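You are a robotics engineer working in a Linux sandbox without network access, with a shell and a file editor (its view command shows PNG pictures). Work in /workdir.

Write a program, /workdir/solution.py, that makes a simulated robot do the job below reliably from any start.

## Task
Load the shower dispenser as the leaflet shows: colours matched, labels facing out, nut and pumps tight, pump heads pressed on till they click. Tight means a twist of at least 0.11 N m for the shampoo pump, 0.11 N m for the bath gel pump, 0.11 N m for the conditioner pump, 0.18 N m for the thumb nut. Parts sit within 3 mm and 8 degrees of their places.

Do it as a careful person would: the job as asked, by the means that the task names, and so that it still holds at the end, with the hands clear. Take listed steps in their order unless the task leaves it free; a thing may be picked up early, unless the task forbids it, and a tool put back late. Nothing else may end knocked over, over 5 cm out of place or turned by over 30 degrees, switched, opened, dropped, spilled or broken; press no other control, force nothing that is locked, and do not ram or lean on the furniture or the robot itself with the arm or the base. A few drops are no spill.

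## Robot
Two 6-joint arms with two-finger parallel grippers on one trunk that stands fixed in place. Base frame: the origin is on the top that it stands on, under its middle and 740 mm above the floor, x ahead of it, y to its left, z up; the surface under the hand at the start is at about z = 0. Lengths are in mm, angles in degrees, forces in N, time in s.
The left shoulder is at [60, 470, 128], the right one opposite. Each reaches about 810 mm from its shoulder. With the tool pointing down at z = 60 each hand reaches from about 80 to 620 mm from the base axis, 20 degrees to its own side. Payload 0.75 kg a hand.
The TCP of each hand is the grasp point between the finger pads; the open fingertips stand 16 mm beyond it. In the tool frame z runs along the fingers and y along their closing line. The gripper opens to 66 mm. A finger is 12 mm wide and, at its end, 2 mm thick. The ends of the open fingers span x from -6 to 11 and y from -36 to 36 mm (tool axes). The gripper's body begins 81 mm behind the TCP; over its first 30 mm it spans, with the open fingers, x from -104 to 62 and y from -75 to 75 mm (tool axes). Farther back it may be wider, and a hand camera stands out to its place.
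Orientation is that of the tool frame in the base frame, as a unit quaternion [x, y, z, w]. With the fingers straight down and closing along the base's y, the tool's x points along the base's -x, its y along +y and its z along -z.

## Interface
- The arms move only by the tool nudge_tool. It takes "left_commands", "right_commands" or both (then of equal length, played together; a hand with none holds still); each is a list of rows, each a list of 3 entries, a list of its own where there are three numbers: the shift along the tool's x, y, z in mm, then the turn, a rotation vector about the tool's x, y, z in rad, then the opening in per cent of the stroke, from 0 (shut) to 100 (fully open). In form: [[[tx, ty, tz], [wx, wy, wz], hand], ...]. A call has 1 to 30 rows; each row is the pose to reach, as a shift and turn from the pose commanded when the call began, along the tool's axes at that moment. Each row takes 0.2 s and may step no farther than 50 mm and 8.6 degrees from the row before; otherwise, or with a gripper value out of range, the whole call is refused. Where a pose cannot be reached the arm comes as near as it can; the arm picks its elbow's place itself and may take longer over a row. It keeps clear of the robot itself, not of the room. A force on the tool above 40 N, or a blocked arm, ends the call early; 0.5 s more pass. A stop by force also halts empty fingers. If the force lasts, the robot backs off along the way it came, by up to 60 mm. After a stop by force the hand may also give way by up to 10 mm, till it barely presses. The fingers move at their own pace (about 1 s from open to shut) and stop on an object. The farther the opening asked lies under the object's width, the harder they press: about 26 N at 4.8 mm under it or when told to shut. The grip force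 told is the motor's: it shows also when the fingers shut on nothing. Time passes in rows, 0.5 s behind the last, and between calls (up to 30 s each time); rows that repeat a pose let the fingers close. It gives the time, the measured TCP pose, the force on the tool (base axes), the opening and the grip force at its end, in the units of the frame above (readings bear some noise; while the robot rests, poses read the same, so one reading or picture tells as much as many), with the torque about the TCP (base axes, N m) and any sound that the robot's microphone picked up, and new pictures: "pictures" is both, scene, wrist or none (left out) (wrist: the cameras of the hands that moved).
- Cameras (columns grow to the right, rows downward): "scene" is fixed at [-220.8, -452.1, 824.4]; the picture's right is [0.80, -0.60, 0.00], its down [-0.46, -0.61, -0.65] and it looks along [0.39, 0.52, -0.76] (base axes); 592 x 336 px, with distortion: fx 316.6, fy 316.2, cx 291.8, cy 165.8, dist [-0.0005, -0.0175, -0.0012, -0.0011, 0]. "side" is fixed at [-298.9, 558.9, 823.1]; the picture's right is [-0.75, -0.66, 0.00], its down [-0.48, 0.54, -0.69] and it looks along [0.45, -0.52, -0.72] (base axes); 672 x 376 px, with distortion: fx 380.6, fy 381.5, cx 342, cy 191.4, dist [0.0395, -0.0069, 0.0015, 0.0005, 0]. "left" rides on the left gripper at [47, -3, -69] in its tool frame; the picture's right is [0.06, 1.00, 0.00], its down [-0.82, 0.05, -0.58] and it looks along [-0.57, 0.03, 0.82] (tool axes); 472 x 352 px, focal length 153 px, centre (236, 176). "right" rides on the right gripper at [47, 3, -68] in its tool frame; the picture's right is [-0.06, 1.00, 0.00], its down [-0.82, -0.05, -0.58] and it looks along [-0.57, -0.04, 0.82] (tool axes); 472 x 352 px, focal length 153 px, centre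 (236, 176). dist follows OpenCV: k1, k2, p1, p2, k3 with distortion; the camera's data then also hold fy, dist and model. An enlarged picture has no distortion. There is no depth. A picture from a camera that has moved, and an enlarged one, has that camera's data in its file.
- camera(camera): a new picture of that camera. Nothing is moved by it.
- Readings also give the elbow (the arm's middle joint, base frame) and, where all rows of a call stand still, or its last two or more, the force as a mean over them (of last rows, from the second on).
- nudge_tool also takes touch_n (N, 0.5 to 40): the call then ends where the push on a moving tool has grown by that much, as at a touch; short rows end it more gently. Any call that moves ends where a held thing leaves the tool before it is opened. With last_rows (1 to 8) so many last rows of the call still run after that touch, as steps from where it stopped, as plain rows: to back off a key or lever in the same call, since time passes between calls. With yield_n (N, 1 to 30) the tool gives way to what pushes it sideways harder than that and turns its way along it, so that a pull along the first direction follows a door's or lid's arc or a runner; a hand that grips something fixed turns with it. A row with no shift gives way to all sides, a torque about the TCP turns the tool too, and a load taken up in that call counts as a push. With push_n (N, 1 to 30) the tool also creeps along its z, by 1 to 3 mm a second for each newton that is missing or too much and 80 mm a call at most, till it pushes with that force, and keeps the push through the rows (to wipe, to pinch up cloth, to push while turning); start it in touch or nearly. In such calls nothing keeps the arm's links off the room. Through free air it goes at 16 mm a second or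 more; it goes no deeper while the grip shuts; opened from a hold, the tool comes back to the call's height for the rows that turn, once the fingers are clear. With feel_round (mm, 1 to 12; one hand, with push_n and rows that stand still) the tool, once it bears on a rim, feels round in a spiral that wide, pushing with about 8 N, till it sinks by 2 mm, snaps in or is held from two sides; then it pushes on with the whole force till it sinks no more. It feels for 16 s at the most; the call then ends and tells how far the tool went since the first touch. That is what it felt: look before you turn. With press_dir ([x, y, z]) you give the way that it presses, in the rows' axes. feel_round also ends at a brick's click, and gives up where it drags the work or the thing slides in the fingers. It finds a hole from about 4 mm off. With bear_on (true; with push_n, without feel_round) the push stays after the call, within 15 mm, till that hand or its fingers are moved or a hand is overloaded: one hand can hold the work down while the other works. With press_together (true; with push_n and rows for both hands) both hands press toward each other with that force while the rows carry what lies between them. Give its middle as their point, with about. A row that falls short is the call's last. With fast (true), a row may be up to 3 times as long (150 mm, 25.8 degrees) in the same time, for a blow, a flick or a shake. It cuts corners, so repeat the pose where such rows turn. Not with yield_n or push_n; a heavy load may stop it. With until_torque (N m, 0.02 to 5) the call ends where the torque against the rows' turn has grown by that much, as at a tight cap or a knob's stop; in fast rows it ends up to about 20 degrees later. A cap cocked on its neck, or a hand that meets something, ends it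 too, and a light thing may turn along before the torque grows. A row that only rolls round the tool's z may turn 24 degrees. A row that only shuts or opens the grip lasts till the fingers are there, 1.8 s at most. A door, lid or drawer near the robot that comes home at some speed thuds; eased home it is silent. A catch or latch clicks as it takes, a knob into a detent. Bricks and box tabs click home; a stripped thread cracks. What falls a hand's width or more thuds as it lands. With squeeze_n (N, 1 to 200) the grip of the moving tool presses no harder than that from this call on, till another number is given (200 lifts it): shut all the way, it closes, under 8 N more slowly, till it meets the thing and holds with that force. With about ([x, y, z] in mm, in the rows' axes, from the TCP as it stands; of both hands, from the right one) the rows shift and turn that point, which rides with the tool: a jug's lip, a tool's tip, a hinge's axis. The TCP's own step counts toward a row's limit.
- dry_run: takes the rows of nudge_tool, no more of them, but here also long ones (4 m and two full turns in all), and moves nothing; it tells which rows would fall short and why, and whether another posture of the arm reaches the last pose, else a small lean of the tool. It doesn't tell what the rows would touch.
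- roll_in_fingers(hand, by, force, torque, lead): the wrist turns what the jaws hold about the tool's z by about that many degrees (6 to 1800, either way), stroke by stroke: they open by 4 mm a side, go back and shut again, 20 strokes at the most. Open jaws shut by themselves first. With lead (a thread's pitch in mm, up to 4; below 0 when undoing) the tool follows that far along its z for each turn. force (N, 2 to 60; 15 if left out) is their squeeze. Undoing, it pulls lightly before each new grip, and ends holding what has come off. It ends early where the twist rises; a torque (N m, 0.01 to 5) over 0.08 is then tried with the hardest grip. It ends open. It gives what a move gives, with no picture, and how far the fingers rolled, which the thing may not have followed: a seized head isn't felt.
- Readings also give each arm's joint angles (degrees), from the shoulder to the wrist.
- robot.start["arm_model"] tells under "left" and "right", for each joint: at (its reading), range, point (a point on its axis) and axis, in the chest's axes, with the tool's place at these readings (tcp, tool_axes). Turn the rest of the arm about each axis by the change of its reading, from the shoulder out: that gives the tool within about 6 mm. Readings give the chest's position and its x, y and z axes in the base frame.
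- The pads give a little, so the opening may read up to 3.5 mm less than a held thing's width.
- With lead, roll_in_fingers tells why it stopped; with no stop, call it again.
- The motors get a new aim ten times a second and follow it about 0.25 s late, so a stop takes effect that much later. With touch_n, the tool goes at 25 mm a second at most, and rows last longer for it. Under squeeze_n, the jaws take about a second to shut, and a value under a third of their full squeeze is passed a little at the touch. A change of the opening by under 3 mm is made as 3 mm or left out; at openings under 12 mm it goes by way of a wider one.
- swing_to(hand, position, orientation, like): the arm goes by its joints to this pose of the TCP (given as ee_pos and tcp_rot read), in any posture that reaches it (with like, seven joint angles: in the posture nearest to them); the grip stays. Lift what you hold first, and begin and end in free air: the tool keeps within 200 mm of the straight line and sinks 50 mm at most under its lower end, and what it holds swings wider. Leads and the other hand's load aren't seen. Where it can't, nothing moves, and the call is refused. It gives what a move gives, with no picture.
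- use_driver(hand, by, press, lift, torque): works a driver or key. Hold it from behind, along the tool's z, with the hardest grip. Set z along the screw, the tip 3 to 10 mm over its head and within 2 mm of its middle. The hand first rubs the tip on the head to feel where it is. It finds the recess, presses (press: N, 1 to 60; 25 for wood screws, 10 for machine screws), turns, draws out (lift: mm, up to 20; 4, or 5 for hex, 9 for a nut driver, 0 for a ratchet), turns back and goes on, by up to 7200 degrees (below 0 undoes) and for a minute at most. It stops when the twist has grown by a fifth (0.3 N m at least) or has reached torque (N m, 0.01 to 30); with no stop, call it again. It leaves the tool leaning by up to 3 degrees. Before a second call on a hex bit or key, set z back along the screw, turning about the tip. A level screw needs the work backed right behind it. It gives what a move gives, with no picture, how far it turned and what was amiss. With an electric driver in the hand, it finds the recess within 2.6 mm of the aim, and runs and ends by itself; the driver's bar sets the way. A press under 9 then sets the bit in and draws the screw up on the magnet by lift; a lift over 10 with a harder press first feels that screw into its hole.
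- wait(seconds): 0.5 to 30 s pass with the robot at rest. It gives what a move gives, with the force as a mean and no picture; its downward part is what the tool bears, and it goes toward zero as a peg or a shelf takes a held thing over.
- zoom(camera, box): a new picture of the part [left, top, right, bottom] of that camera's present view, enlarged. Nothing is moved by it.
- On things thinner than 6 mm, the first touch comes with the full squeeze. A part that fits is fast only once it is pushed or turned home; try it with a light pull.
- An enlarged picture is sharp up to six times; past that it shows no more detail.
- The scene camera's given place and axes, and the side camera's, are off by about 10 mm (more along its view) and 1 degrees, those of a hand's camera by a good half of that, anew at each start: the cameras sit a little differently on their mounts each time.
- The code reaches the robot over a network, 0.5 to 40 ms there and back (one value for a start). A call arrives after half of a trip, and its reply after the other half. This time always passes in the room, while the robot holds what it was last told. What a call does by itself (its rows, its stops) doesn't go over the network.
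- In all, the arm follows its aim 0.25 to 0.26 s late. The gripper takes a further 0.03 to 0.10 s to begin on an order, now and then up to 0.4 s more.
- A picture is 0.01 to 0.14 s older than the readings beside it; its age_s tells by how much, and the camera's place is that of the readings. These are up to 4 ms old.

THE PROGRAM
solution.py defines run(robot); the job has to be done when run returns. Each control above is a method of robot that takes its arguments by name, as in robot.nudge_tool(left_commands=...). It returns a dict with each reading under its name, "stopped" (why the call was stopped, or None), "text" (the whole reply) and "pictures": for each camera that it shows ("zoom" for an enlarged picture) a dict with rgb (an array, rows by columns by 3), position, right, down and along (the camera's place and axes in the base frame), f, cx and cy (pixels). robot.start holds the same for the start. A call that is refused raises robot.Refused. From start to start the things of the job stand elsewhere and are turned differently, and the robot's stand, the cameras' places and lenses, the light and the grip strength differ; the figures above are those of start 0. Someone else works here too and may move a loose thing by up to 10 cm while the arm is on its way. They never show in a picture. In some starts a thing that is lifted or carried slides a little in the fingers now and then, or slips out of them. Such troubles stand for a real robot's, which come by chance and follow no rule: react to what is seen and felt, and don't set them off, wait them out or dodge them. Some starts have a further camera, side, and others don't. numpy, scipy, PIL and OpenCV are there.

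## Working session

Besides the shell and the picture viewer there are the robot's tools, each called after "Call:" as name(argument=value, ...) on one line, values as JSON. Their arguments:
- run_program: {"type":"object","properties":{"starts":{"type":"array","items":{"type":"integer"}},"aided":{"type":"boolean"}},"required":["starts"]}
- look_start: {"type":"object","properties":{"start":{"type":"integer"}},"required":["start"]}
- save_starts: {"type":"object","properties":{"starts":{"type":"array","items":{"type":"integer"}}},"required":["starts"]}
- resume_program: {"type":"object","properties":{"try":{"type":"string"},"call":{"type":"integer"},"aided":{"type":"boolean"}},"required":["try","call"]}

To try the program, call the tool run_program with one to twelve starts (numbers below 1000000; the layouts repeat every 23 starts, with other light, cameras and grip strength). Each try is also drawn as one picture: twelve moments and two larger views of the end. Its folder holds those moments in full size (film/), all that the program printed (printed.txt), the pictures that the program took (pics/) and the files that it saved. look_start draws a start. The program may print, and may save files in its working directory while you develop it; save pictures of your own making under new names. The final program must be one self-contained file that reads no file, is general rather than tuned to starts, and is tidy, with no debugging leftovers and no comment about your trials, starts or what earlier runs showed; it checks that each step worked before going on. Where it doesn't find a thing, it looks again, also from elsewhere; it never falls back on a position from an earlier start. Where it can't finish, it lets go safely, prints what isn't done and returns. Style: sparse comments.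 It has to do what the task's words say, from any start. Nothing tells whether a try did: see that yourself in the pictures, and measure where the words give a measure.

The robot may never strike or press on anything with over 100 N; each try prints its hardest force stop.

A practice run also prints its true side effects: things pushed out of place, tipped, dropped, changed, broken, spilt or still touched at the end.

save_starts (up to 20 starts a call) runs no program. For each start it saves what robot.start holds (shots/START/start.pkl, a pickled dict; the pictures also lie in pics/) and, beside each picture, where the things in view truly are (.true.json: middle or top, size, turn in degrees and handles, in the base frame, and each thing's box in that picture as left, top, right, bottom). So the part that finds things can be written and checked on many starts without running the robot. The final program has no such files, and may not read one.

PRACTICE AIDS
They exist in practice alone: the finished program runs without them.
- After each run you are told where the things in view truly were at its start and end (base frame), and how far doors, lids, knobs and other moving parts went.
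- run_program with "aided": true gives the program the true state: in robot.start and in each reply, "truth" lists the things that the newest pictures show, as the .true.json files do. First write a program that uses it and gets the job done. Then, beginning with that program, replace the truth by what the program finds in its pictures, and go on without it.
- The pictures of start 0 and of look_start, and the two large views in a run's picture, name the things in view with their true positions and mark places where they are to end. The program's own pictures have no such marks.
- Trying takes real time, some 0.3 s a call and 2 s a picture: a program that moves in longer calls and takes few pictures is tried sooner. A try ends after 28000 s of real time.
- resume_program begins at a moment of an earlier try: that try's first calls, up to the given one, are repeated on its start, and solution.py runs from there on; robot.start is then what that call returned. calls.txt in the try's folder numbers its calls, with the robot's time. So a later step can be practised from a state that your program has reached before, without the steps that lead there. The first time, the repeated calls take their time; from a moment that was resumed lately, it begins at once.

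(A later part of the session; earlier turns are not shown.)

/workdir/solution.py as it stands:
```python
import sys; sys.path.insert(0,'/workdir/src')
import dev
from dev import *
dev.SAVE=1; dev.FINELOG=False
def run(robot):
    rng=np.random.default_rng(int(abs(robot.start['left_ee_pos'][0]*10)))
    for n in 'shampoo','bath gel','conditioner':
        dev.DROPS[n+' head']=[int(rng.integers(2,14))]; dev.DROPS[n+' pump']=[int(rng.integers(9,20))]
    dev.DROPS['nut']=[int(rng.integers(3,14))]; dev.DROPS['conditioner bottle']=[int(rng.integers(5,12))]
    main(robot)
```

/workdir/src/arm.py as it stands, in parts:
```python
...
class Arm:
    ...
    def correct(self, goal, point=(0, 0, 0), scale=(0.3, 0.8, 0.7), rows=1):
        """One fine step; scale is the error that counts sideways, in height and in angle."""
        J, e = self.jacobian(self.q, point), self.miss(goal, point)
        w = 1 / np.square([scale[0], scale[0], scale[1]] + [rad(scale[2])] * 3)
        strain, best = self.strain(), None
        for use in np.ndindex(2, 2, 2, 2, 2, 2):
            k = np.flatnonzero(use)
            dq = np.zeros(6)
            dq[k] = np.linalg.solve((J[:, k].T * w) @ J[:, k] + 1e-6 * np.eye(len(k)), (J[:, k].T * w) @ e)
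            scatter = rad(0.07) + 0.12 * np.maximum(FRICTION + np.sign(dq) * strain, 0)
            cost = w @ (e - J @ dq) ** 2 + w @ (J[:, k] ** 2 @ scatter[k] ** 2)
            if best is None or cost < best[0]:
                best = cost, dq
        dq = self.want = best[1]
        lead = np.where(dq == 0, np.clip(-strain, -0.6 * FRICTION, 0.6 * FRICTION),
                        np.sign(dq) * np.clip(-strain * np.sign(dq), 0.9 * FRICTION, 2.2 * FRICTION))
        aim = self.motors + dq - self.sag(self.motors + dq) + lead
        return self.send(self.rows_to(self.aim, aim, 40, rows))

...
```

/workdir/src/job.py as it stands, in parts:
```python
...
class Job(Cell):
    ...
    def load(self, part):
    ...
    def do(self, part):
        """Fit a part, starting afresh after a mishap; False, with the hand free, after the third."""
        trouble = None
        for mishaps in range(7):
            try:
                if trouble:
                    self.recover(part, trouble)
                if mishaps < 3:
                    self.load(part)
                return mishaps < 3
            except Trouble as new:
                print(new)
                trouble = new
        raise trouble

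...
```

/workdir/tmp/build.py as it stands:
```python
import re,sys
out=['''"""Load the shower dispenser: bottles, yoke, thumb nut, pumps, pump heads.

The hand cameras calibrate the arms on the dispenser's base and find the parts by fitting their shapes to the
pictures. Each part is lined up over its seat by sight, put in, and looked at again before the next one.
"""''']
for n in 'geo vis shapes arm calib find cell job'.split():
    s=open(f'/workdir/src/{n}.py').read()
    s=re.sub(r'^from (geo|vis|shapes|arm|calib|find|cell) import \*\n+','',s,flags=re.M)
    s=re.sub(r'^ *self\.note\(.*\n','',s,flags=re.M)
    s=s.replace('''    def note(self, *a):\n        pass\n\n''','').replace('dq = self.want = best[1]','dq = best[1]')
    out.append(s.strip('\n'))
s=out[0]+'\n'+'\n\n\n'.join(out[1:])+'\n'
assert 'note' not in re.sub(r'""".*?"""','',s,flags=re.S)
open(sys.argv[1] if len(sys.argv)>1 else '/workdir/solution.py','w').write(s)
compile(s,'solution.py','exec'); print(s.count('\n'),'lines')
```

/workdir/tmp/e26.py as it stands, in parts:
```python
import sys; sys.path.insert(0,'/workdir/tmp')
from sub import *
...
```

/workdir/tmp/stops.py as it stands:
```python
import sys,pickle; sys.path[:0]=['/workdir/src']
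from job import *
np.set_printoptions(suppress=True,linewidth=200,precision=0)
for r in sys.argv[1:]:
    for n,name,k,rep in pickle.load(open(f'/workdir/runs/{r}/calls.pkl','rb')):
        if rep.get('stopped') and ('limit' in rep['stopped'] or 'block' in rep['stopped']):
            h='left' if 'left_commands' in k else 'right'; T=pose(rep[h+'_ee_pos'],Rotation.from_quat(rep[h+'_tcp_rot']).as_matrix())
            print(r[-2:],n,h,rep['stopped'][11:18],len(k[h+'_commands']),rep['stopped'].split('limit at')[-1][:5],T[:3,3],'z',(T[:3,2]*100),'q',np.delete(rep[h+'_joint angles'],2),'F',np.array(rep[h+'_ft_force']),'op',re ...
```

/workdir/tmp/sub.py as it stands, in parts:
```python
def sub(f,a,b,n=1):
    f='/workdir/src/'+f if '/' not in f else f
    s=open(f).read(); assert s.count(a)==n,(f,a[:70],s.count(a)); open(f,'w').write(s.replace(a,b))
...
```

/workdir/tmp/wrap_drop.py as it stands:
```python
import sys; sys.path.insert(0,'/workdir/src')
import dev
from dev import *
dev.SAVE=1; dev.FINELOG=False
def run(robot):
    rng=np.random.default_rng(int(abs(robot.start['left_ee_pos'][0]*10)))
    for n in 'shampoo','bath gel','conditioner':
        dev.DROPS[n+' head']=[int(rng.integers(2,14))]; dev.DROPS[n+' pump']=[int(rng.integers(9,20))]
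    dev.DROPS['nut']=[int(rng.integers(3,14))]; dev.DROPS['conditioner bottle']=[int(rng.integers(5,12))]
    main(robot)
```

```bash
cd /workdir; sed -n 1535,1562p runs/055_start58/log.txt | cut -c1-220; python - <<'EOF'
import pickle,numpy as np
c=pickle.load(open('/workdir/runs/055_start58/calls.pkl','rb'))
for x in c[-3:]:
    print(x[0],x[1],{k:(v if not isinstance(v,list) else v[-1]) for k,v in x[2].items()}); print({k:v for k,v in x[3].items() if 'angles' in k or k=='stopped'})
EOF
```

```text
1823 1622.8 == done conditioner pump
1823 1622.8 == checkpoint pump_pink call 1823
1823 1622.8 > do bath gel pump
1823 1622.8   > load bath gel pump
1823 1622.8     > bring bath gel pump
1823 1622.8       > inspect bath gel pump
1826 1627.5         < go right T([311.4  -7.9 132.7] y-118 l180) q[61. 36. 54. -0. 90. -1.]
1827 1627.5         fit#585 look orange R 0.87 n343 [1.7 1.9 -1.2 | -1.9 1.0 0.0] sd [0.1 0.0 0.3 | 2.3 0.7 0.7]
1828 1627.5         fit#586 look orange  0.91 n335 [0.0 0.0 -0.3 | 0.2 -0.1 -0.1] sd [0.0 0.0 0.3 | 1.0 0.3 0.3]
1828 1627.5         fit#587 look orange R 0.92 n335 [0.0 -0.0 -0.3 | 2.6 0.5 -0.7] sd [0.0 0.0 0.3 | 1.3 0.4 0.4]
1831 1627.5       < plan_to_seat None
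1831 1627.5       > relay bath gel pump
1839 1627.5         < plan_to_seat {19.7, left, {T([-8.4  0.  14.4] y-0 l130), 31, 9, T([0. 0. 0.] y0 l0)}, T([157.6 -49.6 118.4] y-106 l0)}
1839 1627.5         > take right bath gel pump {T([-10.8  -2.9   7.5] y15 l70), 31, 11, T([0. 0. 0.] y0 l0)}
1842 1634.4           < go right T([264.3 -52.6  66. ] y-170 l164) q[61. 18. 99.  8. 49. 46.]
1843 1634.4           fit#588 look orange  0.88 n262 [1.6 -0.0 1.0 | 0.0 0.2 -0.1] sd [0.1 0.0 0.1 | 0.7 0.6 0.3]
1843 1634.4           fit#589 look orange R 0.96 n258 [1.4 -0.1 1.6 | -0.8 -1.0 0.2] sd [0.1 0.0 0.1 | 1.0 0.3 0.3]
1844 1635.3           < settle True [-0.5 0.3 0.8 | -0.1 -0.2 -0.1]
1845 1635.3           fit#590 look orange  0.97 n255 [0.6 -0.4 -0.1 | -0.3 -0.1 -0.1] sd [0.1 0.0 0.1 | 0.8 0.3 0.2]
1847 1637.1           < settle True [0.0 0.1 0.2 | -0.3 0.5 0.5]
1848 1637.1           fit#591 look orange  0.93 n255 [0.1 0.9 0.4 | -0.2 0.3 0.3] sd [0.1 0.0 0.1 | 0.6 0.4 0.2]
1852 1640.1           < settle True [0.2 -0.6 -0.2 | -0.1 0.5 0.2]
1853 1641.0           < set_opening 0.0 -> 29.9 24N
1855 1642.3           fit#592 look_in_hand orange  0.82 n189 [-0.7 -0.1 -0.5 | 0.1 0.2 1.2] sd [0.1 0.0 0.1 | 0.5 0.4 0.2]
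1855 1642.3           fit#593 look_in_hand orange R 0.85 n185 [-0.7 -0.0 -0.5 | -1.0 -0.2 1.5] sd [0.1 0.0 0.1 | 1.1 0.6 0.3]
1855 1642.3         > set_down right T([163.8 183.3  15.7] y89 l90)
1859 1646.6           < go right T([171.4 186.6  67.1] y-142 l155) q[81. 55. 35. -2. 64. 41.]
1860 1646.6           fit#594 look_in_hand orange  0.44 n172 [-0.0 2.1 -5.3 | 0.9 -1.0 -0.7] sd [0.1 0.2 0.2 | 0.7 0.7 0.4]
1859 swing_to {'hand': 'right', 'position': 84.54, 'like': 41.80204527432381, 'orientation': 0.108839}
{'stopped': None, 'left_joint angles': [4.0, -22.3, 0.0, 94.4, 1.1, 108.5, 2.1], 'right_joint angles': [80.4, 55.0, 0.0, 35.3, 1.5, 62.3, 41.8]}
1860 zoom {'camera': 'right', 'box': 200.0}
{'stopped': None}
1861 nudge_tool {'right_commands': [[50.165, -42.932, -18.242], [0.018598, 0.501493, -0.015903], 0.0]}
{'stopped': None, 'left_joint angles': [4.0, -22.3, 0.0, 94.4, 1.1, 108.5, 2.1], 'right_joint angles': [74.3, 64.9, 0.0, 16.6, 19.6, 95.4, 33.2]}
```

```bash
cd /workdir; cat > tmp/e27.py <<'EOF'
import sys; sys.path.insert(0,'/workdir/tmp')
from sub import *
sub('arm.py','''        dq = self.want = best[1]
''','''        dq = self.want = best[1] / max(1, deg(abs(best[1]).max()) / 8)
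''')
sub('job.py','''            except Trouble as new:
''','''            except (Trouble, self.robot.Refused) as new:
''')
EOF
python tmp/e27.py; sed -i "s/.replace('dq = self.want = best\[1\]','dq = best[1]')/.replace('dq = self.want = best[1]','dq = best[1]')/" tmp/build.py; cat tmp/t_plan.py; timeout 500 python tmp/t_plan.py 2 14 22 5 10 2>&1 | tail -70
```

```text
import sys,json,glob,pickle,time; sys.path[:0]=['src','.','tmp']
from job import *
NAMES={v:k for k,v in COLOURS.items()}
def world(s):
    T={}
    for f in glob.glob(f'/workdir/shots/{s}/**/*.true.json',recursive=True):
        for t in json.load(open(f))['things']: T[t['name']]=t
    j=Job(SimpleNamespace(start=pickle.load(open(f'/workdir/shots/{s}/start.pkl','rb'))))
    pp=T['conditioner pump']; yaw=rad(pp['yaw']+90)
    j.calib.x[24:]=*(np.array(pp['centre'])+rz(yaw)@[-60,270,0])[:2],yaw
    j.pocket=dict(green=60,orange=0,pink=-60); j.truth={}
    for (sort,tint),p in j.parts.items():
        n={'bottle':f'square {COLOURS.get(tint)} bottle','pump':f'{COLOURS.get(tint)} pump','head':f'{COLOURS.get(tint)} pump head','yoke':'locking yoke','nut':'thumb nut'}[sort]
        if n not in T: print(s,'missing',n); continue
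        t=T[n]; R=rz(rad(t['yaw']+90)); c=np.array(t['centre'])
        p.T=pose(c-R@{'bottle':[0,0,63],'pump':[0,0,-33.3],'head':[-10.6,0,10.5],'yoke':[22,0,2.5],'nut':[0,0,7.5]}[sort],R)
    j.fixed.append(Thing(RACK,pose([*pp['centre'][:2],0],rz(yaw)),'wood'))
    for a in j.arms:
        def send(aims,grip=None,a=a,**k):
            a.aim=np.array(aims[-1]); a.motors=a.aim+a.sag(a.aim)
            if grip is not None: a.grip=grip; a.opening=grip*.66
            return True
        a.send=send; a.confirm_aim=lambda:None; a.rehearse=lambda p:''; a.reaches=lambda T:SHUNNED.distance(apply(T,hand_points(41))).min()>3; a.snap=lambda *x:None; a.lost=False
        a.follow(a.arc(pose([290, 450 * a.side, 320], down(0))))
    return j
if __name__=='__main__':
  for s in map(int,sys.argv[1:]) if sys.argv[1:] else range(23):
    j=world(s); out=[]; t0=time.time()
    try:
      for a in j.arms:
        list(j.tour(a))
        for offset in (-110, 0, 265), (0, 0, 275), (70, 0, 275): j.visit(a, apply(j.calib.base, [15, 0, 25]), j.calib.base[:3, :3] @ offset)
      for p in j.steps():
        if p.T is None: continue
        j.visit(j.nearest(p.T[:3,3]),apply(p.T, [0, 0, p.shape.points[:, 2].max()]),(260 if p.sort=='yoke' else 190)*UP)
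        w=j.plan_to_seat(p,p.T)
        if not w:
            def sd(arm,T): out.append('relay%s'%T[:2,3]); p.T=T
            j.take=lambda a,p,g:out.append('[skew%s l%.0f w%.0f]'%(g.skew[:2,3].round(),180-lean(g.T),g.width)); j.set_down=sd; j.relay(p); w=j.plan_to_seat(p,p.T)
        c,a,g,turn=w.cost,w.arm,w.grasp.T,inv(j.calib.base@j.seat(p))@w.goal; out.append('%s%s:%s%d/%.0f'%(p.tint[0].upper(),p.sort[0],a and a.name[0],a and 180-lean(g) or 0,c))
        f=FITTINGS[p.sort]
        j.go(a,shifted(p.T@g,40*UP),opening=p.kind.width+16); a.move(p.T@g); a.held,a.hold=p,inv(g); a.move(shifted(a.T,lift(p,p.T)*UP),grip=p.kind.width/.66)
        H=j.calib.base@j.seat(p)@turn@g; j.go(a,shifted(H,(f.mouth+f.stages[0])*UP)); a.move(H); a.held=None; a.move(shifted(H,50*UP))
        p.fitted=j.seat(p); j.things()
        j.visit(a, apply(p.T, [0, 0, p.kind.shape.points[:, 2].mean()]), j.calib.base[:3, :3] @ [-105, 0, 150])
        if f.pitch:
            a=min(j.arms, key=lambda a: j.stance(a, p, j.screw_grip(a, p), 45,p.kind.width)); j.go(a,shifted(j.screw_grip(a,p),45*UP),opening=p.kind.width+10)
            j.visit(a, apply(p.T, [0, 0, p.kind.shape.points[:, 2].mean()]), j.calib.base[:3, :3] @ [-105, 0, 150])
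      j.park(j.active)
    except Trouble as e:
      import traceback; out.append('FAIL '+str(e)+str([f.lineno for f in traceback.extract_tb(e.__traceback__)]))
    print(s,' '.join(out),'%.0fs'%(time.time()-t0),flush=True)
2 Pb:l19/3 Ob:l0/4 Gb:l0/0 By:l0/4 Bn:r0/8 Gp:r10/11 Op:r0/9 Pp:r0/9 Gh:r0/1 [skew[0. 0.] l27 w47] relay[  60. -240.] Oh:r0/1 Ph:r10/2 13s
14 [skew[0. 0.] l10 w42] relay[140. 120.] Pb:r10/2 Ob:l0/4 Gb:l0/0 By:l0/4 Bn:r0/9 Gp:r10/11 Op:r0/9 Pp:r0/9 Gh:r10/2 [skew[0. 0.] l27 w47] relay[  60. -240.] Oh:r0/1 Ph:r0/1 13s
22 Pb:l0/1 Ob:l0/4 Gb:l0/0 By:l0/4 Bn:r0/17 Gp:r19/14 Op:r0/10 Pp:r0/9 Gh:r10/1 [skew[0. 0.] l27 w47] relay[ 100. -280.] Oh:r0/2 Ph:r0/1 12s
5 Pb:l0/0 Ob:l0/4 Gb:l0/0 By:l0/4 Bn:r0/9 Gp:r27/16 Op:r19/14 Pp:r0/9 Gh:r26/14 Oh:r10/2 Ph:l0/2 10s
10 Pb:r0/0 Ob:r10/7 Gb:r0/0 By:r0/4 Bn:l0/8 Gp:l27/16 Op:l19/14 Pp:l0/9 Gh:r10/2 Oh:l10/3 Ph:l0/1 10s
```

```bash
cd /workdir; cp tmp/wrap_drop.py solution.py; ls runs | tail -12
```

```text
053_start111
054_start52
055_start101
055_start49
055_start57
055_start58
055_start59
055_start61
055_start71
055_start79
055_start83
055_start91
```

Call:
run_program(starts=[22,49,61,71,83,58], aided=true)

```text
start 22: the program ran to its end; ended at 1734 s after 1867 calls; force stops 4, the hardest at 60 N; side effects: none; picture: runs/056_start22/film.png
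truly, at the start (base frame, mm): square shampoo bottle middle [149.0, 283.0, 63.0], turned -77.0 degrees; square bath gel bottle middle [201.0, 202.0, 63.0], turned -103.0 degrees; square conditioner bottle middle [252.0, 396.0, 63.0], turned -86.0 degrees; locking yoke middle [17.0, 247.0, 19.0], turned -71.0 degrees; thumb nut middle [159.0, -148.0, 8.0], turned -103.0 degrees; shampoo pump middle [220.0, -332.0, 79.0], turned -90.0 degrees; bath gel pump middle [220.0, -208.0, 79.0], turned -90.0 degrees; conditioner pump middle [220.0, -270.0, 79.0], turned -90.0 degrees; shampoo pump head middle [66.0, -126.0, 11.0], turned -54.0 degrees; bath gel pump head middle [86.0, -352.0, 11.0], turned -84.0 degrees; conditioner pump head middle [66.0, -220.0, 11.0], turned -68.0 degrees; leaflet middle [443.0, 12.0, 133.0], turned -109.0 degrees
truly, at the end (base frame, mm): square shampoo bottle middle [160.0, 60.0, 71.0], turned -91.0 degrees; square bath gel bottle middle [161.0, 0.0, 71.0], turned -90.0 degrees; square conditioner bottle middle [161.0, -61.0, 71.0], turned -90.0 degrees; locking yoke middle [182.0, 1.0, 116.0], turned -89.0 degrees; thumb nut middle [212.0, 0.0, 126.0], turned 175.0 degrees; shampoo pump middle [160.0, 60.0, 85.0], turned 42.0 degrees; bath gel pump middle [161.0, 0.0, 85.0], turned -163.0 degrees; conditioner pump middle [161.0, -61.0, 85.0], turned -138.0 degrees; shampoo pump head middle [107.0, 8.0, 11.0], turned 16.0 degrees; bath gel pump head middle [150.0, 0.0, 152.0], turned -90.0 degrees; conditioner pump head middle [150.0, -61.0, 152.0], turned -90.0 degrees
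the left arm was stopped: injected drop
the fingers missed the conditioner bottle
the right arm was stopped: injected drop
the nut has slipped
the right arm was stopped: stopped in row 3 (right hand): the force on the tool passed its limit at 60 N (the readings are from after the stop); the commanded pose is now the measured one
the right arm was stopped: stopped in row 2 (right hand): the force on the tool passed its limit at 40 N (the readings are from after the stop); the commanded pose is now the measured one
the right arm was stopped: stopped in row 2 (right hand): the force on the tool passed its limit at 40 N (the readings are from after the stop); the commanded pose is now the measured one
the right arm was stopped: injected drop
the shampoo pump is not to be seen on the dispenser
the right arm was stopped: injected drop
the right arm was stopped: injected drop
the right arm was stopped: injected drop
no hand can bring the shampoo head to its place
no hand can bring the shampoo head to its place
the right arm was stopped: injected drop
the right arm was stopped: injected drop
the conditioner head is not to be seen on the dispenser
no hand can bring the shampoo head to its place
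no hand can bring the shampoo head to its place
no hand can bring the shampoo head to its place
no hand can bring the shampoo head to its place
no hand can bring the shampoo head to its place
no hand can bring the shampoo head to its place
FAILED shampoo head
orkdir/src/cell.py", line 208, in park
    self.go(arm, pose([290, 450 * arm.side, 320], down(0)))
                                  ^^^^^^^^
AttributeError: 'NoneType' object has no attribute 'side'
 MB 280 real 1875 in calls 1501 02:53:45

start 49: the program ran to its end; ended at 382 s after 459 calls; force stops 0; side effects: none; picture: runs/056_start49/film.png
truly, at the start (base frame, mm): square shampoo bottle middle [152.0, 173.0, 63.0], turned -119.0 degrees; square bath gel bottle middle [226.0, 123.0, 63.0], turned -98.0 degrees; square conditioner bottle middle [163.0, 255.0, 63.0], turned -66.0 degrees; locking yoke middle [50.0, 251.0, 16.0], turned -84.0 degrees; thumb nut middle [69.0, -159.0, 8.0], turned -102.0 degrees; shampoo pump middle [220.0, -382.0, 79.0], turned -90.0 degrees; bath gel pump middle [220.0, -258.0, 79.0], turned -90.0 degrees; conditioner pump middle [220.0, -320.0, 79.0], turned -90.0 degrees; shampoo pump head middle [76.0, -323.0, 11.0], turned -93.0 degrees; bath gel pump head middle [149.0, -317.0, 11.0], turned -95.0 degrees; conditioner pump head middle [149.0, -263.0, 11.0], turned -91.0 degrees; leaflet middle [396.0, 9.0, 133.0], turned -100.0 degrees
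truly, at the end (base frame, mm): square shampoo bottle middle [159.0, 11.0, 71.0], turned -90.0 degrees; square bath gel bottle middle [159.0, -50.0, 71.0], turned -90.0 degrees; square conditioner bottle middle [86.0, -2.0, 21.0], turned -149.0 degrees; locking yoke middle [50.0, 251.0, 16.0], turned -84.0 degrees; thumb nut middle [69.0, -159.0, 8.0], turned -102.0 degrees; shampoo pump middle [220.0, -382.0, 79.0], turned -90.0 degrees; bath gel pump middle [220.0, -258.0, 79.0], turned -90.0 degrees; conditioner pump middle [220.0, -320.0, 79.0], turned -90.0 degrees; shampoo pump head middle [76.0, -323.0, 11.0], turned -93.0 degrees; bath gel pump head middle [149.0, -317.0, 11.0], turned -95.0 degrees; conditioner pump head middle [149.0, -263.0, 11.0], turned -91.0 degrees; leaflet middle [397.0, 9.0, 133.0], turned -100.0 degrees
the left arm was stopped: injected drop
no hand can bring the conditioner bottle to its place
no hand can bring the conditioner bottle to its place
the bath gel bottle is not where it was
no hand can bring the conditioner bottle to its place
no hand can bring the conditioner bottle to its place
no hand can bring the conditioner bottle to its place
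no hand can bring the conditioner bottle to its place
no hand can bring the conditioner bottle to its place
no hand can bring the conditioner bottle to its place
FAILED conditioner bottle
f(left)
         ~~~~~~~~~~^^^^^^
  File "/workdir/src/job.py", line 529, in work_off
    raise Trouble(f'the {part.name} could not be fitted')
arm.Trouble: the conditioner bottle could not be fitted
 MB 243 real 362 in calls 266 02:54:51

start 61: the program ran to its end; ended at 2069 s after 2299 calls; force stops 0; side effects: none; picture: runs/056_start61/film.png
truly, at the start (base frame, mm): square shampoo bottle middle [221.0, 209.0, 63.0], turned -74.0 degrees; square bath gel bottle middle [169.0, 136.0, 63.0], turned -99.0 degrees; square conditioner bottle middle [100.0, 309.0, 63.0], turned -53.0 degrees; locking yoke middle [78.0, 170.0, 16.0], turned -89.0 degrees; thumb nut middle [149.0, -201.0, 8.0], turned -65.0 degrees; shampoo pump middle [220.0, -382.0, 79.0], turned -90.0 degrees; bath gel pump middle [220.0, -258.0, 79.0], turned -90.0 degrees; conditioner pump middle [220.0, -320.0, 79.0], turned -90.0 degrees; shampoo pump head middle [133.0, -301.0, 11.0], turned -91.0 degrees; bath gel pump head middle [13.0, -285.0, 11.0], turned -78.0 degrees; conditioner pump head middle [-4.0, -233.0, 11.0], turned -94.0 degrees
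truly, at the end (base frame, mm): square shampoo bottle middle [160.0, 9.0, 71.0], turned -90.0 degrees; square bath gel bottle middle [161.0, -49.0, 71.0], turned -90.0 degrees; square conditioner bottle middle [160.0, -110.0, 71.0], turned -89.0 degrees; locking yoke middle [182.0, -50.0, 116.0], turned -89.0 degrees; thumb nut middle [212.0, -50.0, 126.0], turned -29.0 degrees; shampoo pump middle [160.0, 9.0, 85.0], turned 167.0 degrees; bath gel pump middle [161.0, -49.0, 85.0], turned -175.0 degrees; conditioner pump middle [160.0, -110.0, 85.0], turned -93.0 degrees; shampoo pump head middle [149.0, 9.0, 152.0], turned -90.0 degrees; bath gel pump head middle [150.0, -49.0, 152.0], turned -90.0 degrees; conditioner pump head middle [149.0, -110.0, 152.0], turned -90.0 degrees
the left arm was stopped: injected drop
the yoke is not where it was
the right arm was stopped: injected drop
the right arm was stopped: injected drop
the right arm was stopped: injected drop
the right arm was stopped: injected drop
the right arm was stopped: injected drop
the right arm was stopped: injected drop
the right arm was stopped: stopped in row 2 (right hand): the held thing left the tool; the commanded pose is now the measured one
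the right arm was stopped: injected drop
the conditioner head is not where it was
the right arm was stopped: stopped in row 16 (right hand): the held thing left the tool; the commanded pose is now the measured one
the right arm was stopped: out of reach
ok MB 263 real 2112 in calls 1661 02:54:05

start 71: the program ran to its end; ended at 1883 s after 2119 calls; force stops 1, the hardest at 40 N; side effects: none; picture: runs/056_start71/film.png
truly, at the start (base frame, mm): square shampoo bottle middle [246.0, 212.0, 63.0], turned -74.0 degrees; square bath gel bottle middle [287.0, -3.0, 63.0], turned -66.0 degrees; square conditioner bottle middle [167.0, 327.0, 63.0], turned -100.0 degrees; locking yoke middle [5.0, 183.0, 13.0], turned -99.0 degrees; thumb nut middle [-4.0, -245.0, 8.0], turned -60.0 degrees; shampoo pump middle [220.0, -382.0, 79.0], turned -90.0 degrees; bath gel pump middle [220.0, -258.0, 79.0], turned -90.0 degrees; conditioner pump middle [220.0, -320.0, 79.0], turned -90.0 degrees; shampoo pump head middle [9.0, -192.0, 11.0], turned -96.0 degrees; bath gel pump head middle [91.0, -352.0, 11.0], turned -92.0 degrees; conditioner pump head middle [-10.0, -108.0, 11.0], turned -88.0 degrees; leaflet middle [524.0, 86.0, 133.0], turned -92.0 degrees
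truly, at the end (base frame, mm): square shampoo bottle middle [160.0, 10.0, 71.0], turned -89.0 degrees; square bath gel bottle middle [161.0, -50.0, 71.0], turned -90.0 degrees; square conditioner bottle middle [161.0, -110.0, 71.0], turned -90.0 degrees; locking yoke middle [182.0, -49.0, 116.0], turned -89.0 degrees; thumb nut middle [212.0, -50.0, 126.0], turned 15.0 degrees; shampoo pump middle [160.0, 10.0, 85.0], turned -176.0 degrees; bath gel pump middle [161.0, -50.0, 85.0], turned -27.0 degrees; conditioner pump middle [161.0, -110.0, 85.0], turned -160.0 degrees; shampoo pump head middle [150.0, 10.0, 152.0], turned -89.0 degrees; bath gel pump head middle [159.0, -76.0, 129.0], turned 51.0 degrees; conditioner pump head middle [150.0, -110.0, 153.0], turned -89.0 degrees
the left arm was stopped: injected drop
the right arm was stopped: injected drop
the right arm was stopped: injected drop
the right arm was stopped: injected drop
the right arm was stopped: injected drop
the right arm was stopped: injected drop
the bath gel head is not where it was
the right arm was stopped: injected drop
the right arm was stopped: injected drop
the conditioner head is not to be seen on the dispenser
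the right arm was stopped: stopped in row 4 (right hand): the force on the tool passed its limit at 40 N (the readings are from after the stop); the commanded pose is now the measured one
ok MB 265 real 2038 in calls 1603 02:54:06

start 83: the program ran to its end; ended at 1848 s after 2219 calls; force stops 0; side effects: none; picture: runs/056_start83/film.png
truly, at the start (base frame, mm): square shampoo bottle middle [160.0, 238.0, 63.0], turned -100.0 degrees; square bath gel bottle middle [214.0, 164.0, 63.0], turned -113.0 degrees; square conditioner bottle middle [70.0, 331.0, 63.0], turned -89.0 degrees; locking yoke middle [60.0, 182.0, 17.0], turned -91.0 degrees; thumb nut middle [80.0, -158.0, 8.0], turned -61.0 degrees; shampoo pump middle [220.0, -382.0, 79.0], turned -90.0 degrees; bath gel pump middle [220.0, -258.0, 79.0], turned -90.0 degrees; conditioner pump middle [220.0, -320.0, 79.0], turned -90.0 degrees; shampoo pump head middle [10.0, -322.0, 11.0], turned -118.0 degrees; bath gel pump head middle [90.0, -350.0, 11.0], turned -94.0 degrees; conditioner pump head middle [-1.0, -120.0, 11.0], turned -102.0 degrees; leaflet middle [433.0, -107.0, 133.0], turned -75.0 degrees
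truly, at the end (base frame, mm): square shampoo bottle middle [159.0, 10.0, 71.0], turned -89.0 degrees; square bath gel bottle middle [161.0, -49.0, 71.0], turned -90.0 degrees; square conditioner bottle middle [161.0, -109.0, 71.0], turned -90.0 degrees; locking yoke middle [181.0, -49.0, 116.0], turned -89.0 degrees; thumb nut middle [212.0, -50.0, 126.0], turned -163.0 degrees; shampoo pump middle [159.0, 10.0, 85.0], turned -82.0 degrees; bath gel pump middle [161.0, -49.0, 85.0], turned -128.0 degrees; conditioner pump middle [161.0, -109.0, 85.0], turned -128.0 degrees; shampoo pump head middle [149.0, 10.0, 152.0], turned -90.0 degrees; bath gel pump head middle [150.0, -49.0, 152.0], turned -90.0 degrees; conditioner pump head middle [22.0, -62.0, 11.0], turned 93.0 degrees; leaflet middle [454.0, -106.0, 133.0], turned -80.0 degrees
the left arm was stopped: injected drop
the conditioner bottle is not where it was
no hand can bring the conditioner bottle to its place
the right arm was stopped: injected drop
the right arm was stopped: injected drop
the shampoo pump is not to be seen on the dispenser
the right arm was stopped: injected drop
the right arm was stopped: injected drop
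the right arm was stopped: injected drop
the right arm was stopped: injected drop
the right arm was stopped: out of reach
the right arm was stopped: injected drop
the right arm was stopped: out of reach
the right arm was stopped: out of reach
the right arm was stopped: out of reach
the right arm was stopped: out of reach
the right arm was stopped: out of reach
the right arm was stopped: out of reach
the right arm was stopped: out of reach
the right arm was stopped: out of reach
the right arm was stopped: out of reach
the right arm was stopped: out of reach
FAILED conditioner head
orkdir/src/cell.py", line 208, in park
    self.go(arm, pose([290, 450 * arm.side, 320], down(0)))
                                  ^^^^^^^^
AttributeError: 'NoneType' object has no attribute 'side'
 MB 271 real 1841 in calls 1447 02:54:51

start 58: the program ran to its end; ended at 5851 s after 4394 calls; force stops 0; side effects: none; picture: runs/056_start58/film.png
truly, at the start (base frame, mm): square shampoo bottle middle [171.0, 228.0, 63.0], turned -86.0 degrees; square bath gel bottle middle [212.0, 142.0, 63.0], turned -111.0 degrees; square conditioner bottle middle [317.0, 335.0, 63.0], turned -80.0 degrees; locking yoke middle [50.0, 246.0, 18.0], turned -75.0 degrees; thumb nut middle [5.0, -165.0, 8.0], turned -100.0 degrees; shampoo pump middle [220.0, -382.0, 79.0], turned -90.0 degrees; bath gel pump middle [220.0, -258.0, 79.0], turned -90.0 degrees; conditioner pump middle [220.0, -320.0, 79.0], turned -90.0 degrees; shampoo pump head middle [30.0, -299.0, 11.0], turned -127.0 degrees; bath gel pump head middle [146.0, -304.0, 11.0], turned -105.0 degrees; conditioner pump head middle [99.0, -225.0, 11.0], turned -94.0 degrees; leaflet middle [428.0, 15.0,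 133.0], turned -106.0 degrees
truly, at the end (base frame, mm): square shampoo bottle middle [160.0, 10.0, 71.0], turned -91.0 degrees; square bath gel bottle middle [160.0, -50.0, 71.0], turned -90.0 degrees; square conditioner bottle middle [160.0, -109.0, 71.0], turned -90.0 degrees; locking yoke middle [181.0, -50.0, 116.0], turned -91.0 degrees; thumb nut middle [218.0, 164.0, 14.0], turned -180.0 degrees; shampoo pump middle [199.0, -44.0, 20.0], turned 26.0 degrees; bath gel pump middle [160.0, -50.0, 85.0], turned -111.0 degrees; conditioner pump middle [160.0, -109.0, 85.0], turned 161.0 degrees; shampoo pump head middle [30.0, -299.0, 11.0], turned -127.0 degrees; bath gel pump head middle [149.0, -50.0, 152.0], turned -91.0 degrees; conditioner pump head middle [149.0, -109.0, 152.0], turned -90.0 degrees; leaflet middle [500.0, 152.0, 133.0], turned -100.0 degrees
the left arm was stopped: injected drop
the right arm was stopped: injected drop
the nut is not to be seen on the dispenser
no hand can bring the nut to its place
no hand can bring the nut to its place
no hand can bring the nut to its place
no hand can bring the nut to its place
no hand can bring the nut to its place
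no hand can bring the nut to its place
no hand can bring the nut to its place
FAILED nut
the right arm was stopped: injected drop
the shampoo pump is not to be seen on the dispenser
no hand can bring the shampoo pump to its place
the right arm was stopped: injected drop
the bath gel pump is not to be seen on the dispenser
the right arm was stopped: injected drop
no hand can bring the shampoo pump to its place
no hand can bring the shampoo pump to its place
no hand can bring the shampoo pump to its place
no hand can bring the shampoo pump to its place
no hand can bring the shampoo pump to its place
no hand can bring the shampoo pump to its place
FAILED shampoo pump
the right arm was stopped: injected drop
the bath gel head is not to be seen on the dispenser
the right arm was stopped: injected drop
the conditioner head is not to be seen on the dispenser
ok MB 302 real 8621 in calls 3329 02:53:55
```

```bash
cd /workdir; python tmp/stops.py 056_start22 056_start71 2>&1 | cut -c1-220 | head -30; grep -n "drop nut" runs/056_start22/log.txt; n=$(grep -n "drop nut" runs/056_start22/log.txt | cut -d: -f1); sed -n "$n,+150p" runs/056_start22/log.txt | grep -v "fit#.*make_out\|fit#.*fit_apart" | cut -c1-230
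```

```text
22 597 right row 1 ( 1  48 N [ 163. -116.   37.] z [  2.  39. -92.] q [ 70.   3. 130.  16.  26. -36.] F [ 0. -1. -0.] op 42.0
22 599 right row 3 ( 3  60 N [ 164. -113.   38.] z [  2.  41. -91.] q [ 70.   3. 130.  16.  25. -36.] F [-0. -0.  1.] op 42.0
22 618 right row 2 ( 2  40 N [ 164. -115.   37.] z [ -0.  39. -92.] q [ 69.   3. 130.  18.  27. -41.] F [-2. -3.  0.] op 42.0
22 636 right row 2 ( 2  40 N [ 163. -116.   37.] z [ -2.  39. -92.] q [ 69.   3. 130.  20.  28. -45.] F [-2. -3.  1.] op 42.0
71 1872 right row 4 ( 4  40 N [ 54. -35.  66.] z [ -8.  44. -89.] q [ 88.   8. 117.  11.  29. -40.] F [-1. -1.  5.] op 41.0
567: 518 399.7       !! drop nut T([ 160.4 -111.2  142. ] y-14 l1)
 518 399.7       !! drop nut T([ 160.4 -111.2  142. ] y-14 l1)
 518 399.7   > recover nut the right arm was stopped: injected drop
 519 400.4     < set_opening 0.0 -> 0.0 19N
 520 401.8     < set_opening 38.4 -> 38.0 0N
 521 402.9   > load nut
 521 402.9     > bring nut
 525 407.8       < go right T([172.2 -62.7 265.9] y-106 l180) q[ 75.  14.  65.  -0. 102.   0.]
 529 410.4       < go right T([  68.6 -101.   251.3] y-142 l165) q[ 95.  -4.  91. -13.  84.  58.]
 533 413.8       < go right T([ 240.9 -151.5  251.3] y-69 l165) q[ 53.  -5.  93.  13.  84. -58.]
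 534 413.8       patches #5 nut [[157.0, -123.0, 14.0], [154.0, -123.0, 48.0]] truth {'c': [163.0, -125.0, 8.0], 'tilt': 0, 'yaw': 26.0, 'z': [0.0, 15.0]}
 537 418.0       < go right T([ 251.8 -133.5  120.2] y-95 l165) q[ 57.   1. 112.   9.  55. -33.]
 541 421.2       < go right T([ 66.4 -81.2 120.2] y-116 l165) q[ 93.   1. 111.  -9.  55.  33.]
 545 426.2       < go right T([ 192.9 -156.8  139.8] y134 l180) q[ 67.  -1. 109.   0.  72. 113.]
 546 426.2       > make_out nut [ 156.73 -122.6    13.88] (.., .., ..) ((.., .., .., shampoo bottle), (..))
 546 426.2         patches #6 nut [[158.0, -121.0, 9.0], [163.0, -118.0, -15.0]] truth {'c': [163.0, -125.0, 8.0], 'tilt': 0, 'yaw': 26.0, 'z': [0.0, 15.0]}
 546 426.2         note make_out 0.45 177.02 [ 156.84 -122.62   23.46] 7.81 tq -0.01 tw -0.02 F [0.2, 0.3, 4.4] [163.0, -125.0, 8.0] [0.0, 15.0] 26.0 0
 546 426.2         note make_out 0.42 146.33 [ 159.11 -116.38   20.28] 0.57 tq -0.01 tw -0.02 F [0.2, 0.3, 4.4] [163.0, -125.0, 8.0] [0.0, 15.0] 26.0 0
 546 426.2         note make_out 0.89 1.34 [ 157.42 -122.07    2.84] 2.67 tq -0.01 tw -0.02 F [0.2, 0.3, 4.4] [163.0, -125.0, 8.0] [0.0, 15.0] 26.0 0
 546 426.2         note make_out 0.47 139.94 [ 154.28 -128.29   20.27] 0.4 tq -0.01 tw -0.02 F [0.2, 0.3, 4.4] [163.0, -125.0, 8.0] [0.0, 15.0] 26.0 0
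 546 426.2         note make_out 0.49 32.03 [ 162.   -125.11    0.82] -3.16 tq -0.01 tw -0.02 F [0.2, 0.3, 4.4] [163.0, -125.0, 8.0] [0.0, 15.0] 26.0 0
 546 426.2         note make_out 0.88 1.76 [ 157.43 -121.96    2.79] 2.56 tq -0.01 tw -0.02 F [0.2, 0.3, 4.4] [163.0, -125.0, 8.0] [0.0, 15.0] 26.0 0
 546 426.2       < make_out True
 546 426.2       < make_out T([ 157.4 -122.1    2.8] y-0 l0) mid [ 157. -122.   10.] truth {'c': [163.0, -125.0, 8.0], 'tilt': 0, 'yaw': 26.0, 'z': [0.0, 15.0]}
 546 426.2       > inspect nut
 549 430.8         < go right T([ 193.5 -156.4  133.7] y134 l180) q[ 67.  -0. 109.   0.  72. 113.]
 550 430.8         fit#331 look brass R 0.98 n308 [0.4 -0.2 -0.1 | 0.0 0.0 -3.5] sd [0.0 0.0 0.2 | 0.3 0.3 1.3]
 551 430.8         fit#332 look brass  0.96 n308 [0.0 -0.0 0.0 | 0.0 0.0 -0.2] sd [0.0 0.0 0.2 | 0.1 0.1 0.8]
 551 430.8       < plan_to_seat None
 551 430.8       > relay nut
 551 430.8       < relay False
 553 430.8       < plan_to_seat {31.6, right, {T([ 0.1 -0.5 18.3] y-75 l160), 26.4, 8, T([0. 0. 0.] y0 l0)}, T([206.6   1.8 118.5] y-105 l0)}
 553 430.8       > take right nut {T([ 0.1 -0.5 18.3] y-75 l160), 26.4, 8, T([0. 0. 0.] y0 l0)}
 556 441.1         < go right T([ 158.  -122.8   61.1] y-79 l160) q[ 68.   0. 126.  18.  38. -45.]
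 557 441.1         fit#333 look brass  0.59 n360 [0.3 0.6 -0.5 | 0.0 0.0 -0.1] sd [0.0 0.1 0.1 | 0.1 0.1 0.8]
 557 441.1         fit#334 look brass R 0.59 n361 [0.3 0.6 -0.6 | 0.3 0.1 0.3] sd [0.0 0.1 0.1 | 0.2 0.2 1.1]
 558 442.0         < settle True [1.0 0.1 1.0 | 0.2 -0.1 -0.6]
 559 442.0         fit#335 look brass  0.52 n376 [-0.1 0.1 -0.1 | 0.1 0.0 -0.1] sd [0.0 0.1 0.1 | 0.1 0.1 0.8]
 559 442.0         fit#336 look brass R 0.53 n376 [-0.1 0.2 -0.1 | 0.4 0.0 -0.6] sd [0.0 0.1 0.1 | 0.2 0.2 1.0]
 560 443.0         < settle True [0.9 -0.4 -0.2 | 0.2 0.1 -0.6]
 561 443.0         fit#337 look brass  0.49 n403 [0.0 0.4 -0.6 | 0.1 0.0 0.0] sd [0.0 0.1 0.1 | 0.1 0.1 0.8]
 561 443.0         fit#338 look brass R 0.51 n403 [-0.0 0.5 -0.7 | 0.5 0.1 -0.2] sd [0.0 0.1 0.1 | 0.2 0.2 1.0]
 567 447.7         < settle False [1.5 -0.2 0.7 | 0.1 -0.4 -0.6]
 568 448.9         < set_opening 0.0 -> 25.5 27N
 570 450.2         fit#339 look_in_hand brass  0.39 n330 [-0.1 0.7 -0.2 | -0.2 1.2 -0.2] sd [0.1 0.1 0.1 | 0.1 0.2 0.5]
 570 450.2         fit#340 look_in_hand brass R 0.45 n347 [-0.4 1.0 -0.7 | -1.2 2.9 0.7] sd [0.1 0.1 0.1 | 0.3 0.3 1.5]
 570 450.2   > recover nut the nut has slipped
 571 451.0     < set_opening 0.0 -> 25.5 27N
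 572 452.1     > set_down right T([ 158.1 -121.2    1.7] y-4 l0)
 575 453.8       < go right T([ 158.2 -121.1   59.2] y-79 l160) q[ 68.   1. 126.  19.  38. -48.]
 576 453.8       fit#341 look_in_hand brass  0.40 n331 [-0.1 0.7 -0.2 | -0.2 1.2 -0.2] sd [0.1 0.1 0.1 | 0.1 0.2 0.5]
 576 453.8       fit#342 look_in_hand brass R 0.48 n328 [-0.2 1.0 -0.5 | 1.0 1.2 -0.4] sd [0.1 0.1 0.1 | 0.2 0.3 1.4]
 577 454.6       < settle True [-0.8 0.0 0.9 | 0.2 -0.2 0.5]
 578 455.9       < settle True [-0.2 0.3 1.1 | 0.4 -0.1 -0.2]
 579 456.9       > let_go right
 581 458.5         < set_opening 34.4 -> 34.4 0N
 582 459.6   > load nut
 582 459.6     > bring nut
 582 459.6       > inspect nut
 585 466.3         < go right T([ 194.1 -155.6  132.5] y134 l180) q[ 67.  -0. 109.   0.  71. 113.]
 586 466.3         fit#343 look brass R 0.97 n306 [1.4 -1.2 1.0 | 0.1 -0.0 6.5] sd [0.0 0.0 0.2 | 0.3 0.3 1.3]
 587 466.3         fit#344 look brass  0.99 n306 [0.0 -0.0 0.1 | 0.0 -0.0 0.2] sd [0.0 0.0 0.2 | 0.1 0.1 0.8]
 587 466.3       < plan_to_seat None
 587 466.3       > relay nut
 587 466.3       < relay False
 588 466.3       < plan_to_seat {36.2, right, {T([-0.  -0.5 18.3] y-90 l160), 26.4, 8, T([0. 0. 0.] y0 l0)}, T([206.6   1.8 118.5] y-90 l0)}
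 588 466.3       > take right nut {T([-0.  -0.5 18.3] y-90 l160), 26.4, 8, T([0. 0. 0.] y0 l0)}
 592 476.2         < go right T([ 159.5 -123.    61.1] y-87 l160) q[ 70.  -0. 127.  14.  35. -33.]
 593 476.2         fit#345 look brass  0.62 n360 [0.7 0.3 -0.1 | 0.1 -0.0 0.2] sd [0.0 0.1 0.1 | 0.1 0.1 0.8]
 593 476.2         fit#346 look brass R 0.62 n361 [0.7 0.4 -0.1 | 0.3 -0.1 0.8] sd [0.0 0.1 0.1 | 0.2 0.2 1.1]
 594 477.0         < settle True [0.9 0.7 1.3 | 0.3 -0.1 -0.0]
 595 477.0         fit#347 look brass  0.53 n374 [-0.2 -0.2 -0.5 | 0.0 0.0 -0.2] sd [0.0 0.1 0.1 | 0.1 0.1 0.8]
 595 477.0         fit#348 look brass R 0.55 n375 [-0.2 -0.1 -0.6 | 0.2 -0.1 0.3] sd [0.0 0.1 0.1 | 0.2 0.2 1.1]
 597 479.1           ! nudge_tool stopped in row 1 (right hand): the force on the tool passed its limit at 48 N (the reading ['stops so far: 1, the hardest at 48 N']
 597 479.1         < settle False [-1.3 -3.6 -9.7 | -1.3 0.4 0.6]
 598 479.1         fit#349 look brass  0.50 n406 [0.2 0.2 -0.2 | 0.1 -0.0 0.1] sd [0.0 0.1 0.1 | 0.1 0.1 0.8]
 598 479.1         fit#350 look brass R 0.52 n406 [0.2 0.3 -0.2 | 0.2 -0.1 0.4] sd [0.0 0.1 0.1 | 0.2 0.2 1.1]
 599 480.4           ! nudge_tool stopped in row 3 (right hand): the force on the tool passed its limit at 60 N (the reading ['stops so far: 2, the hardest at 60 N']
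 599 480.4   > recover nut the right arm was stopped: stopped in row 3 (right hand): the force on the tool passed its
 600 481.1     < set_opening 42.0 -> 42.0 0N
 601 482.3 == put off nut
 601 482.3 > do nut
 601 482.3   > load nut
 601 482.3     > bring nut
 601 482.3       > inspect nut
 606 489.6         < go right T([ 196.1 -156.7  132.9] y134 l180) q[ 67.  -0. 109.  -0.  72. 113.]
 607 489.6         fit#351 look brass R 0.99 n312 [-0.7 -0.4 0.7 | 0.1 -0.0 2.7] sd [0.0 0.0 0.2 | 0.3 0.3 1.3]
 608 489.6         fit#352 look brass  0.98 n312 [-0.0 -0.0 0.1 | 0.0 -0.0 -0.0] sd [0.0 0.0 0.2 | 0.1 0.1 0.8]
 608 489.6       < plan_to_seat None
 608 489.6       > relay nut
 608 489.6       < relay False
 609 489.6       < plan_to_seat {38.5, right, {T([-0.  -0.5 18.3] y-90 l160), 26.4, 8, T([0. 0. 0.] y0 l0)}, T([206.6   1.8 118.5] y-90 l0)}
 609 489.6       > take right nut {T([-0.  -0.5 18.3] y-90 l160), 26.4, 8, T([0. 0. 0.] y0 l0)}
 613 499.6         < go right T([ 159.6 -123.1   61.1] y-85 l159) q[ 69.  -0. 128.  16.  35. -38.]
 614 499.6         fit#353 look brass  0.58 n358 [0.3 0.3 -0.3 | 0.0 -0.0 0.3] sd [0.0 0.1 0.1 | 0.1 0.1 0.8]
 614 499.6         fit#354 look brass R 0.58 n360 [0.3 0.3 -0.3 | 0.2 0.0 0.8] sd [0.0 0.1 0.1 | 0.2 0.2 1.1]
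 616 501.1         < settle True [-0.9 0.7 1.5 | 0.2 0.2 0.2]
 617 501.1         fit#355 look brass  0.52 n374 [0.2 0.1 -0.2 | 0.0 0.0 0.3] sd [0.0 0.1 0.1 | 0.1 0.1 0.8]
 617 501.1         fit#356 look brass R 0.53 n375 [0.2 0.2 -0.3 | 0.2 0.0 1.6] sd [0.0 0.1 0.1 | 0.2 0.2 1.1]
 618 502.5           ! nudge_tool stopped in row 2 (right hand): the force on the tool passed its limit at 40 N (the reading ['stops so far: 3, the hardest at 60 N']
 618 502.5   > recover nut the right arm was stopped: stopped in row 2 (right hand): the force on the tool passed its
 619 503.3     < set_opening 42.0 -> 42.0 0N
 620 504.4   > load nut
 620 504.4     > bring nut
```

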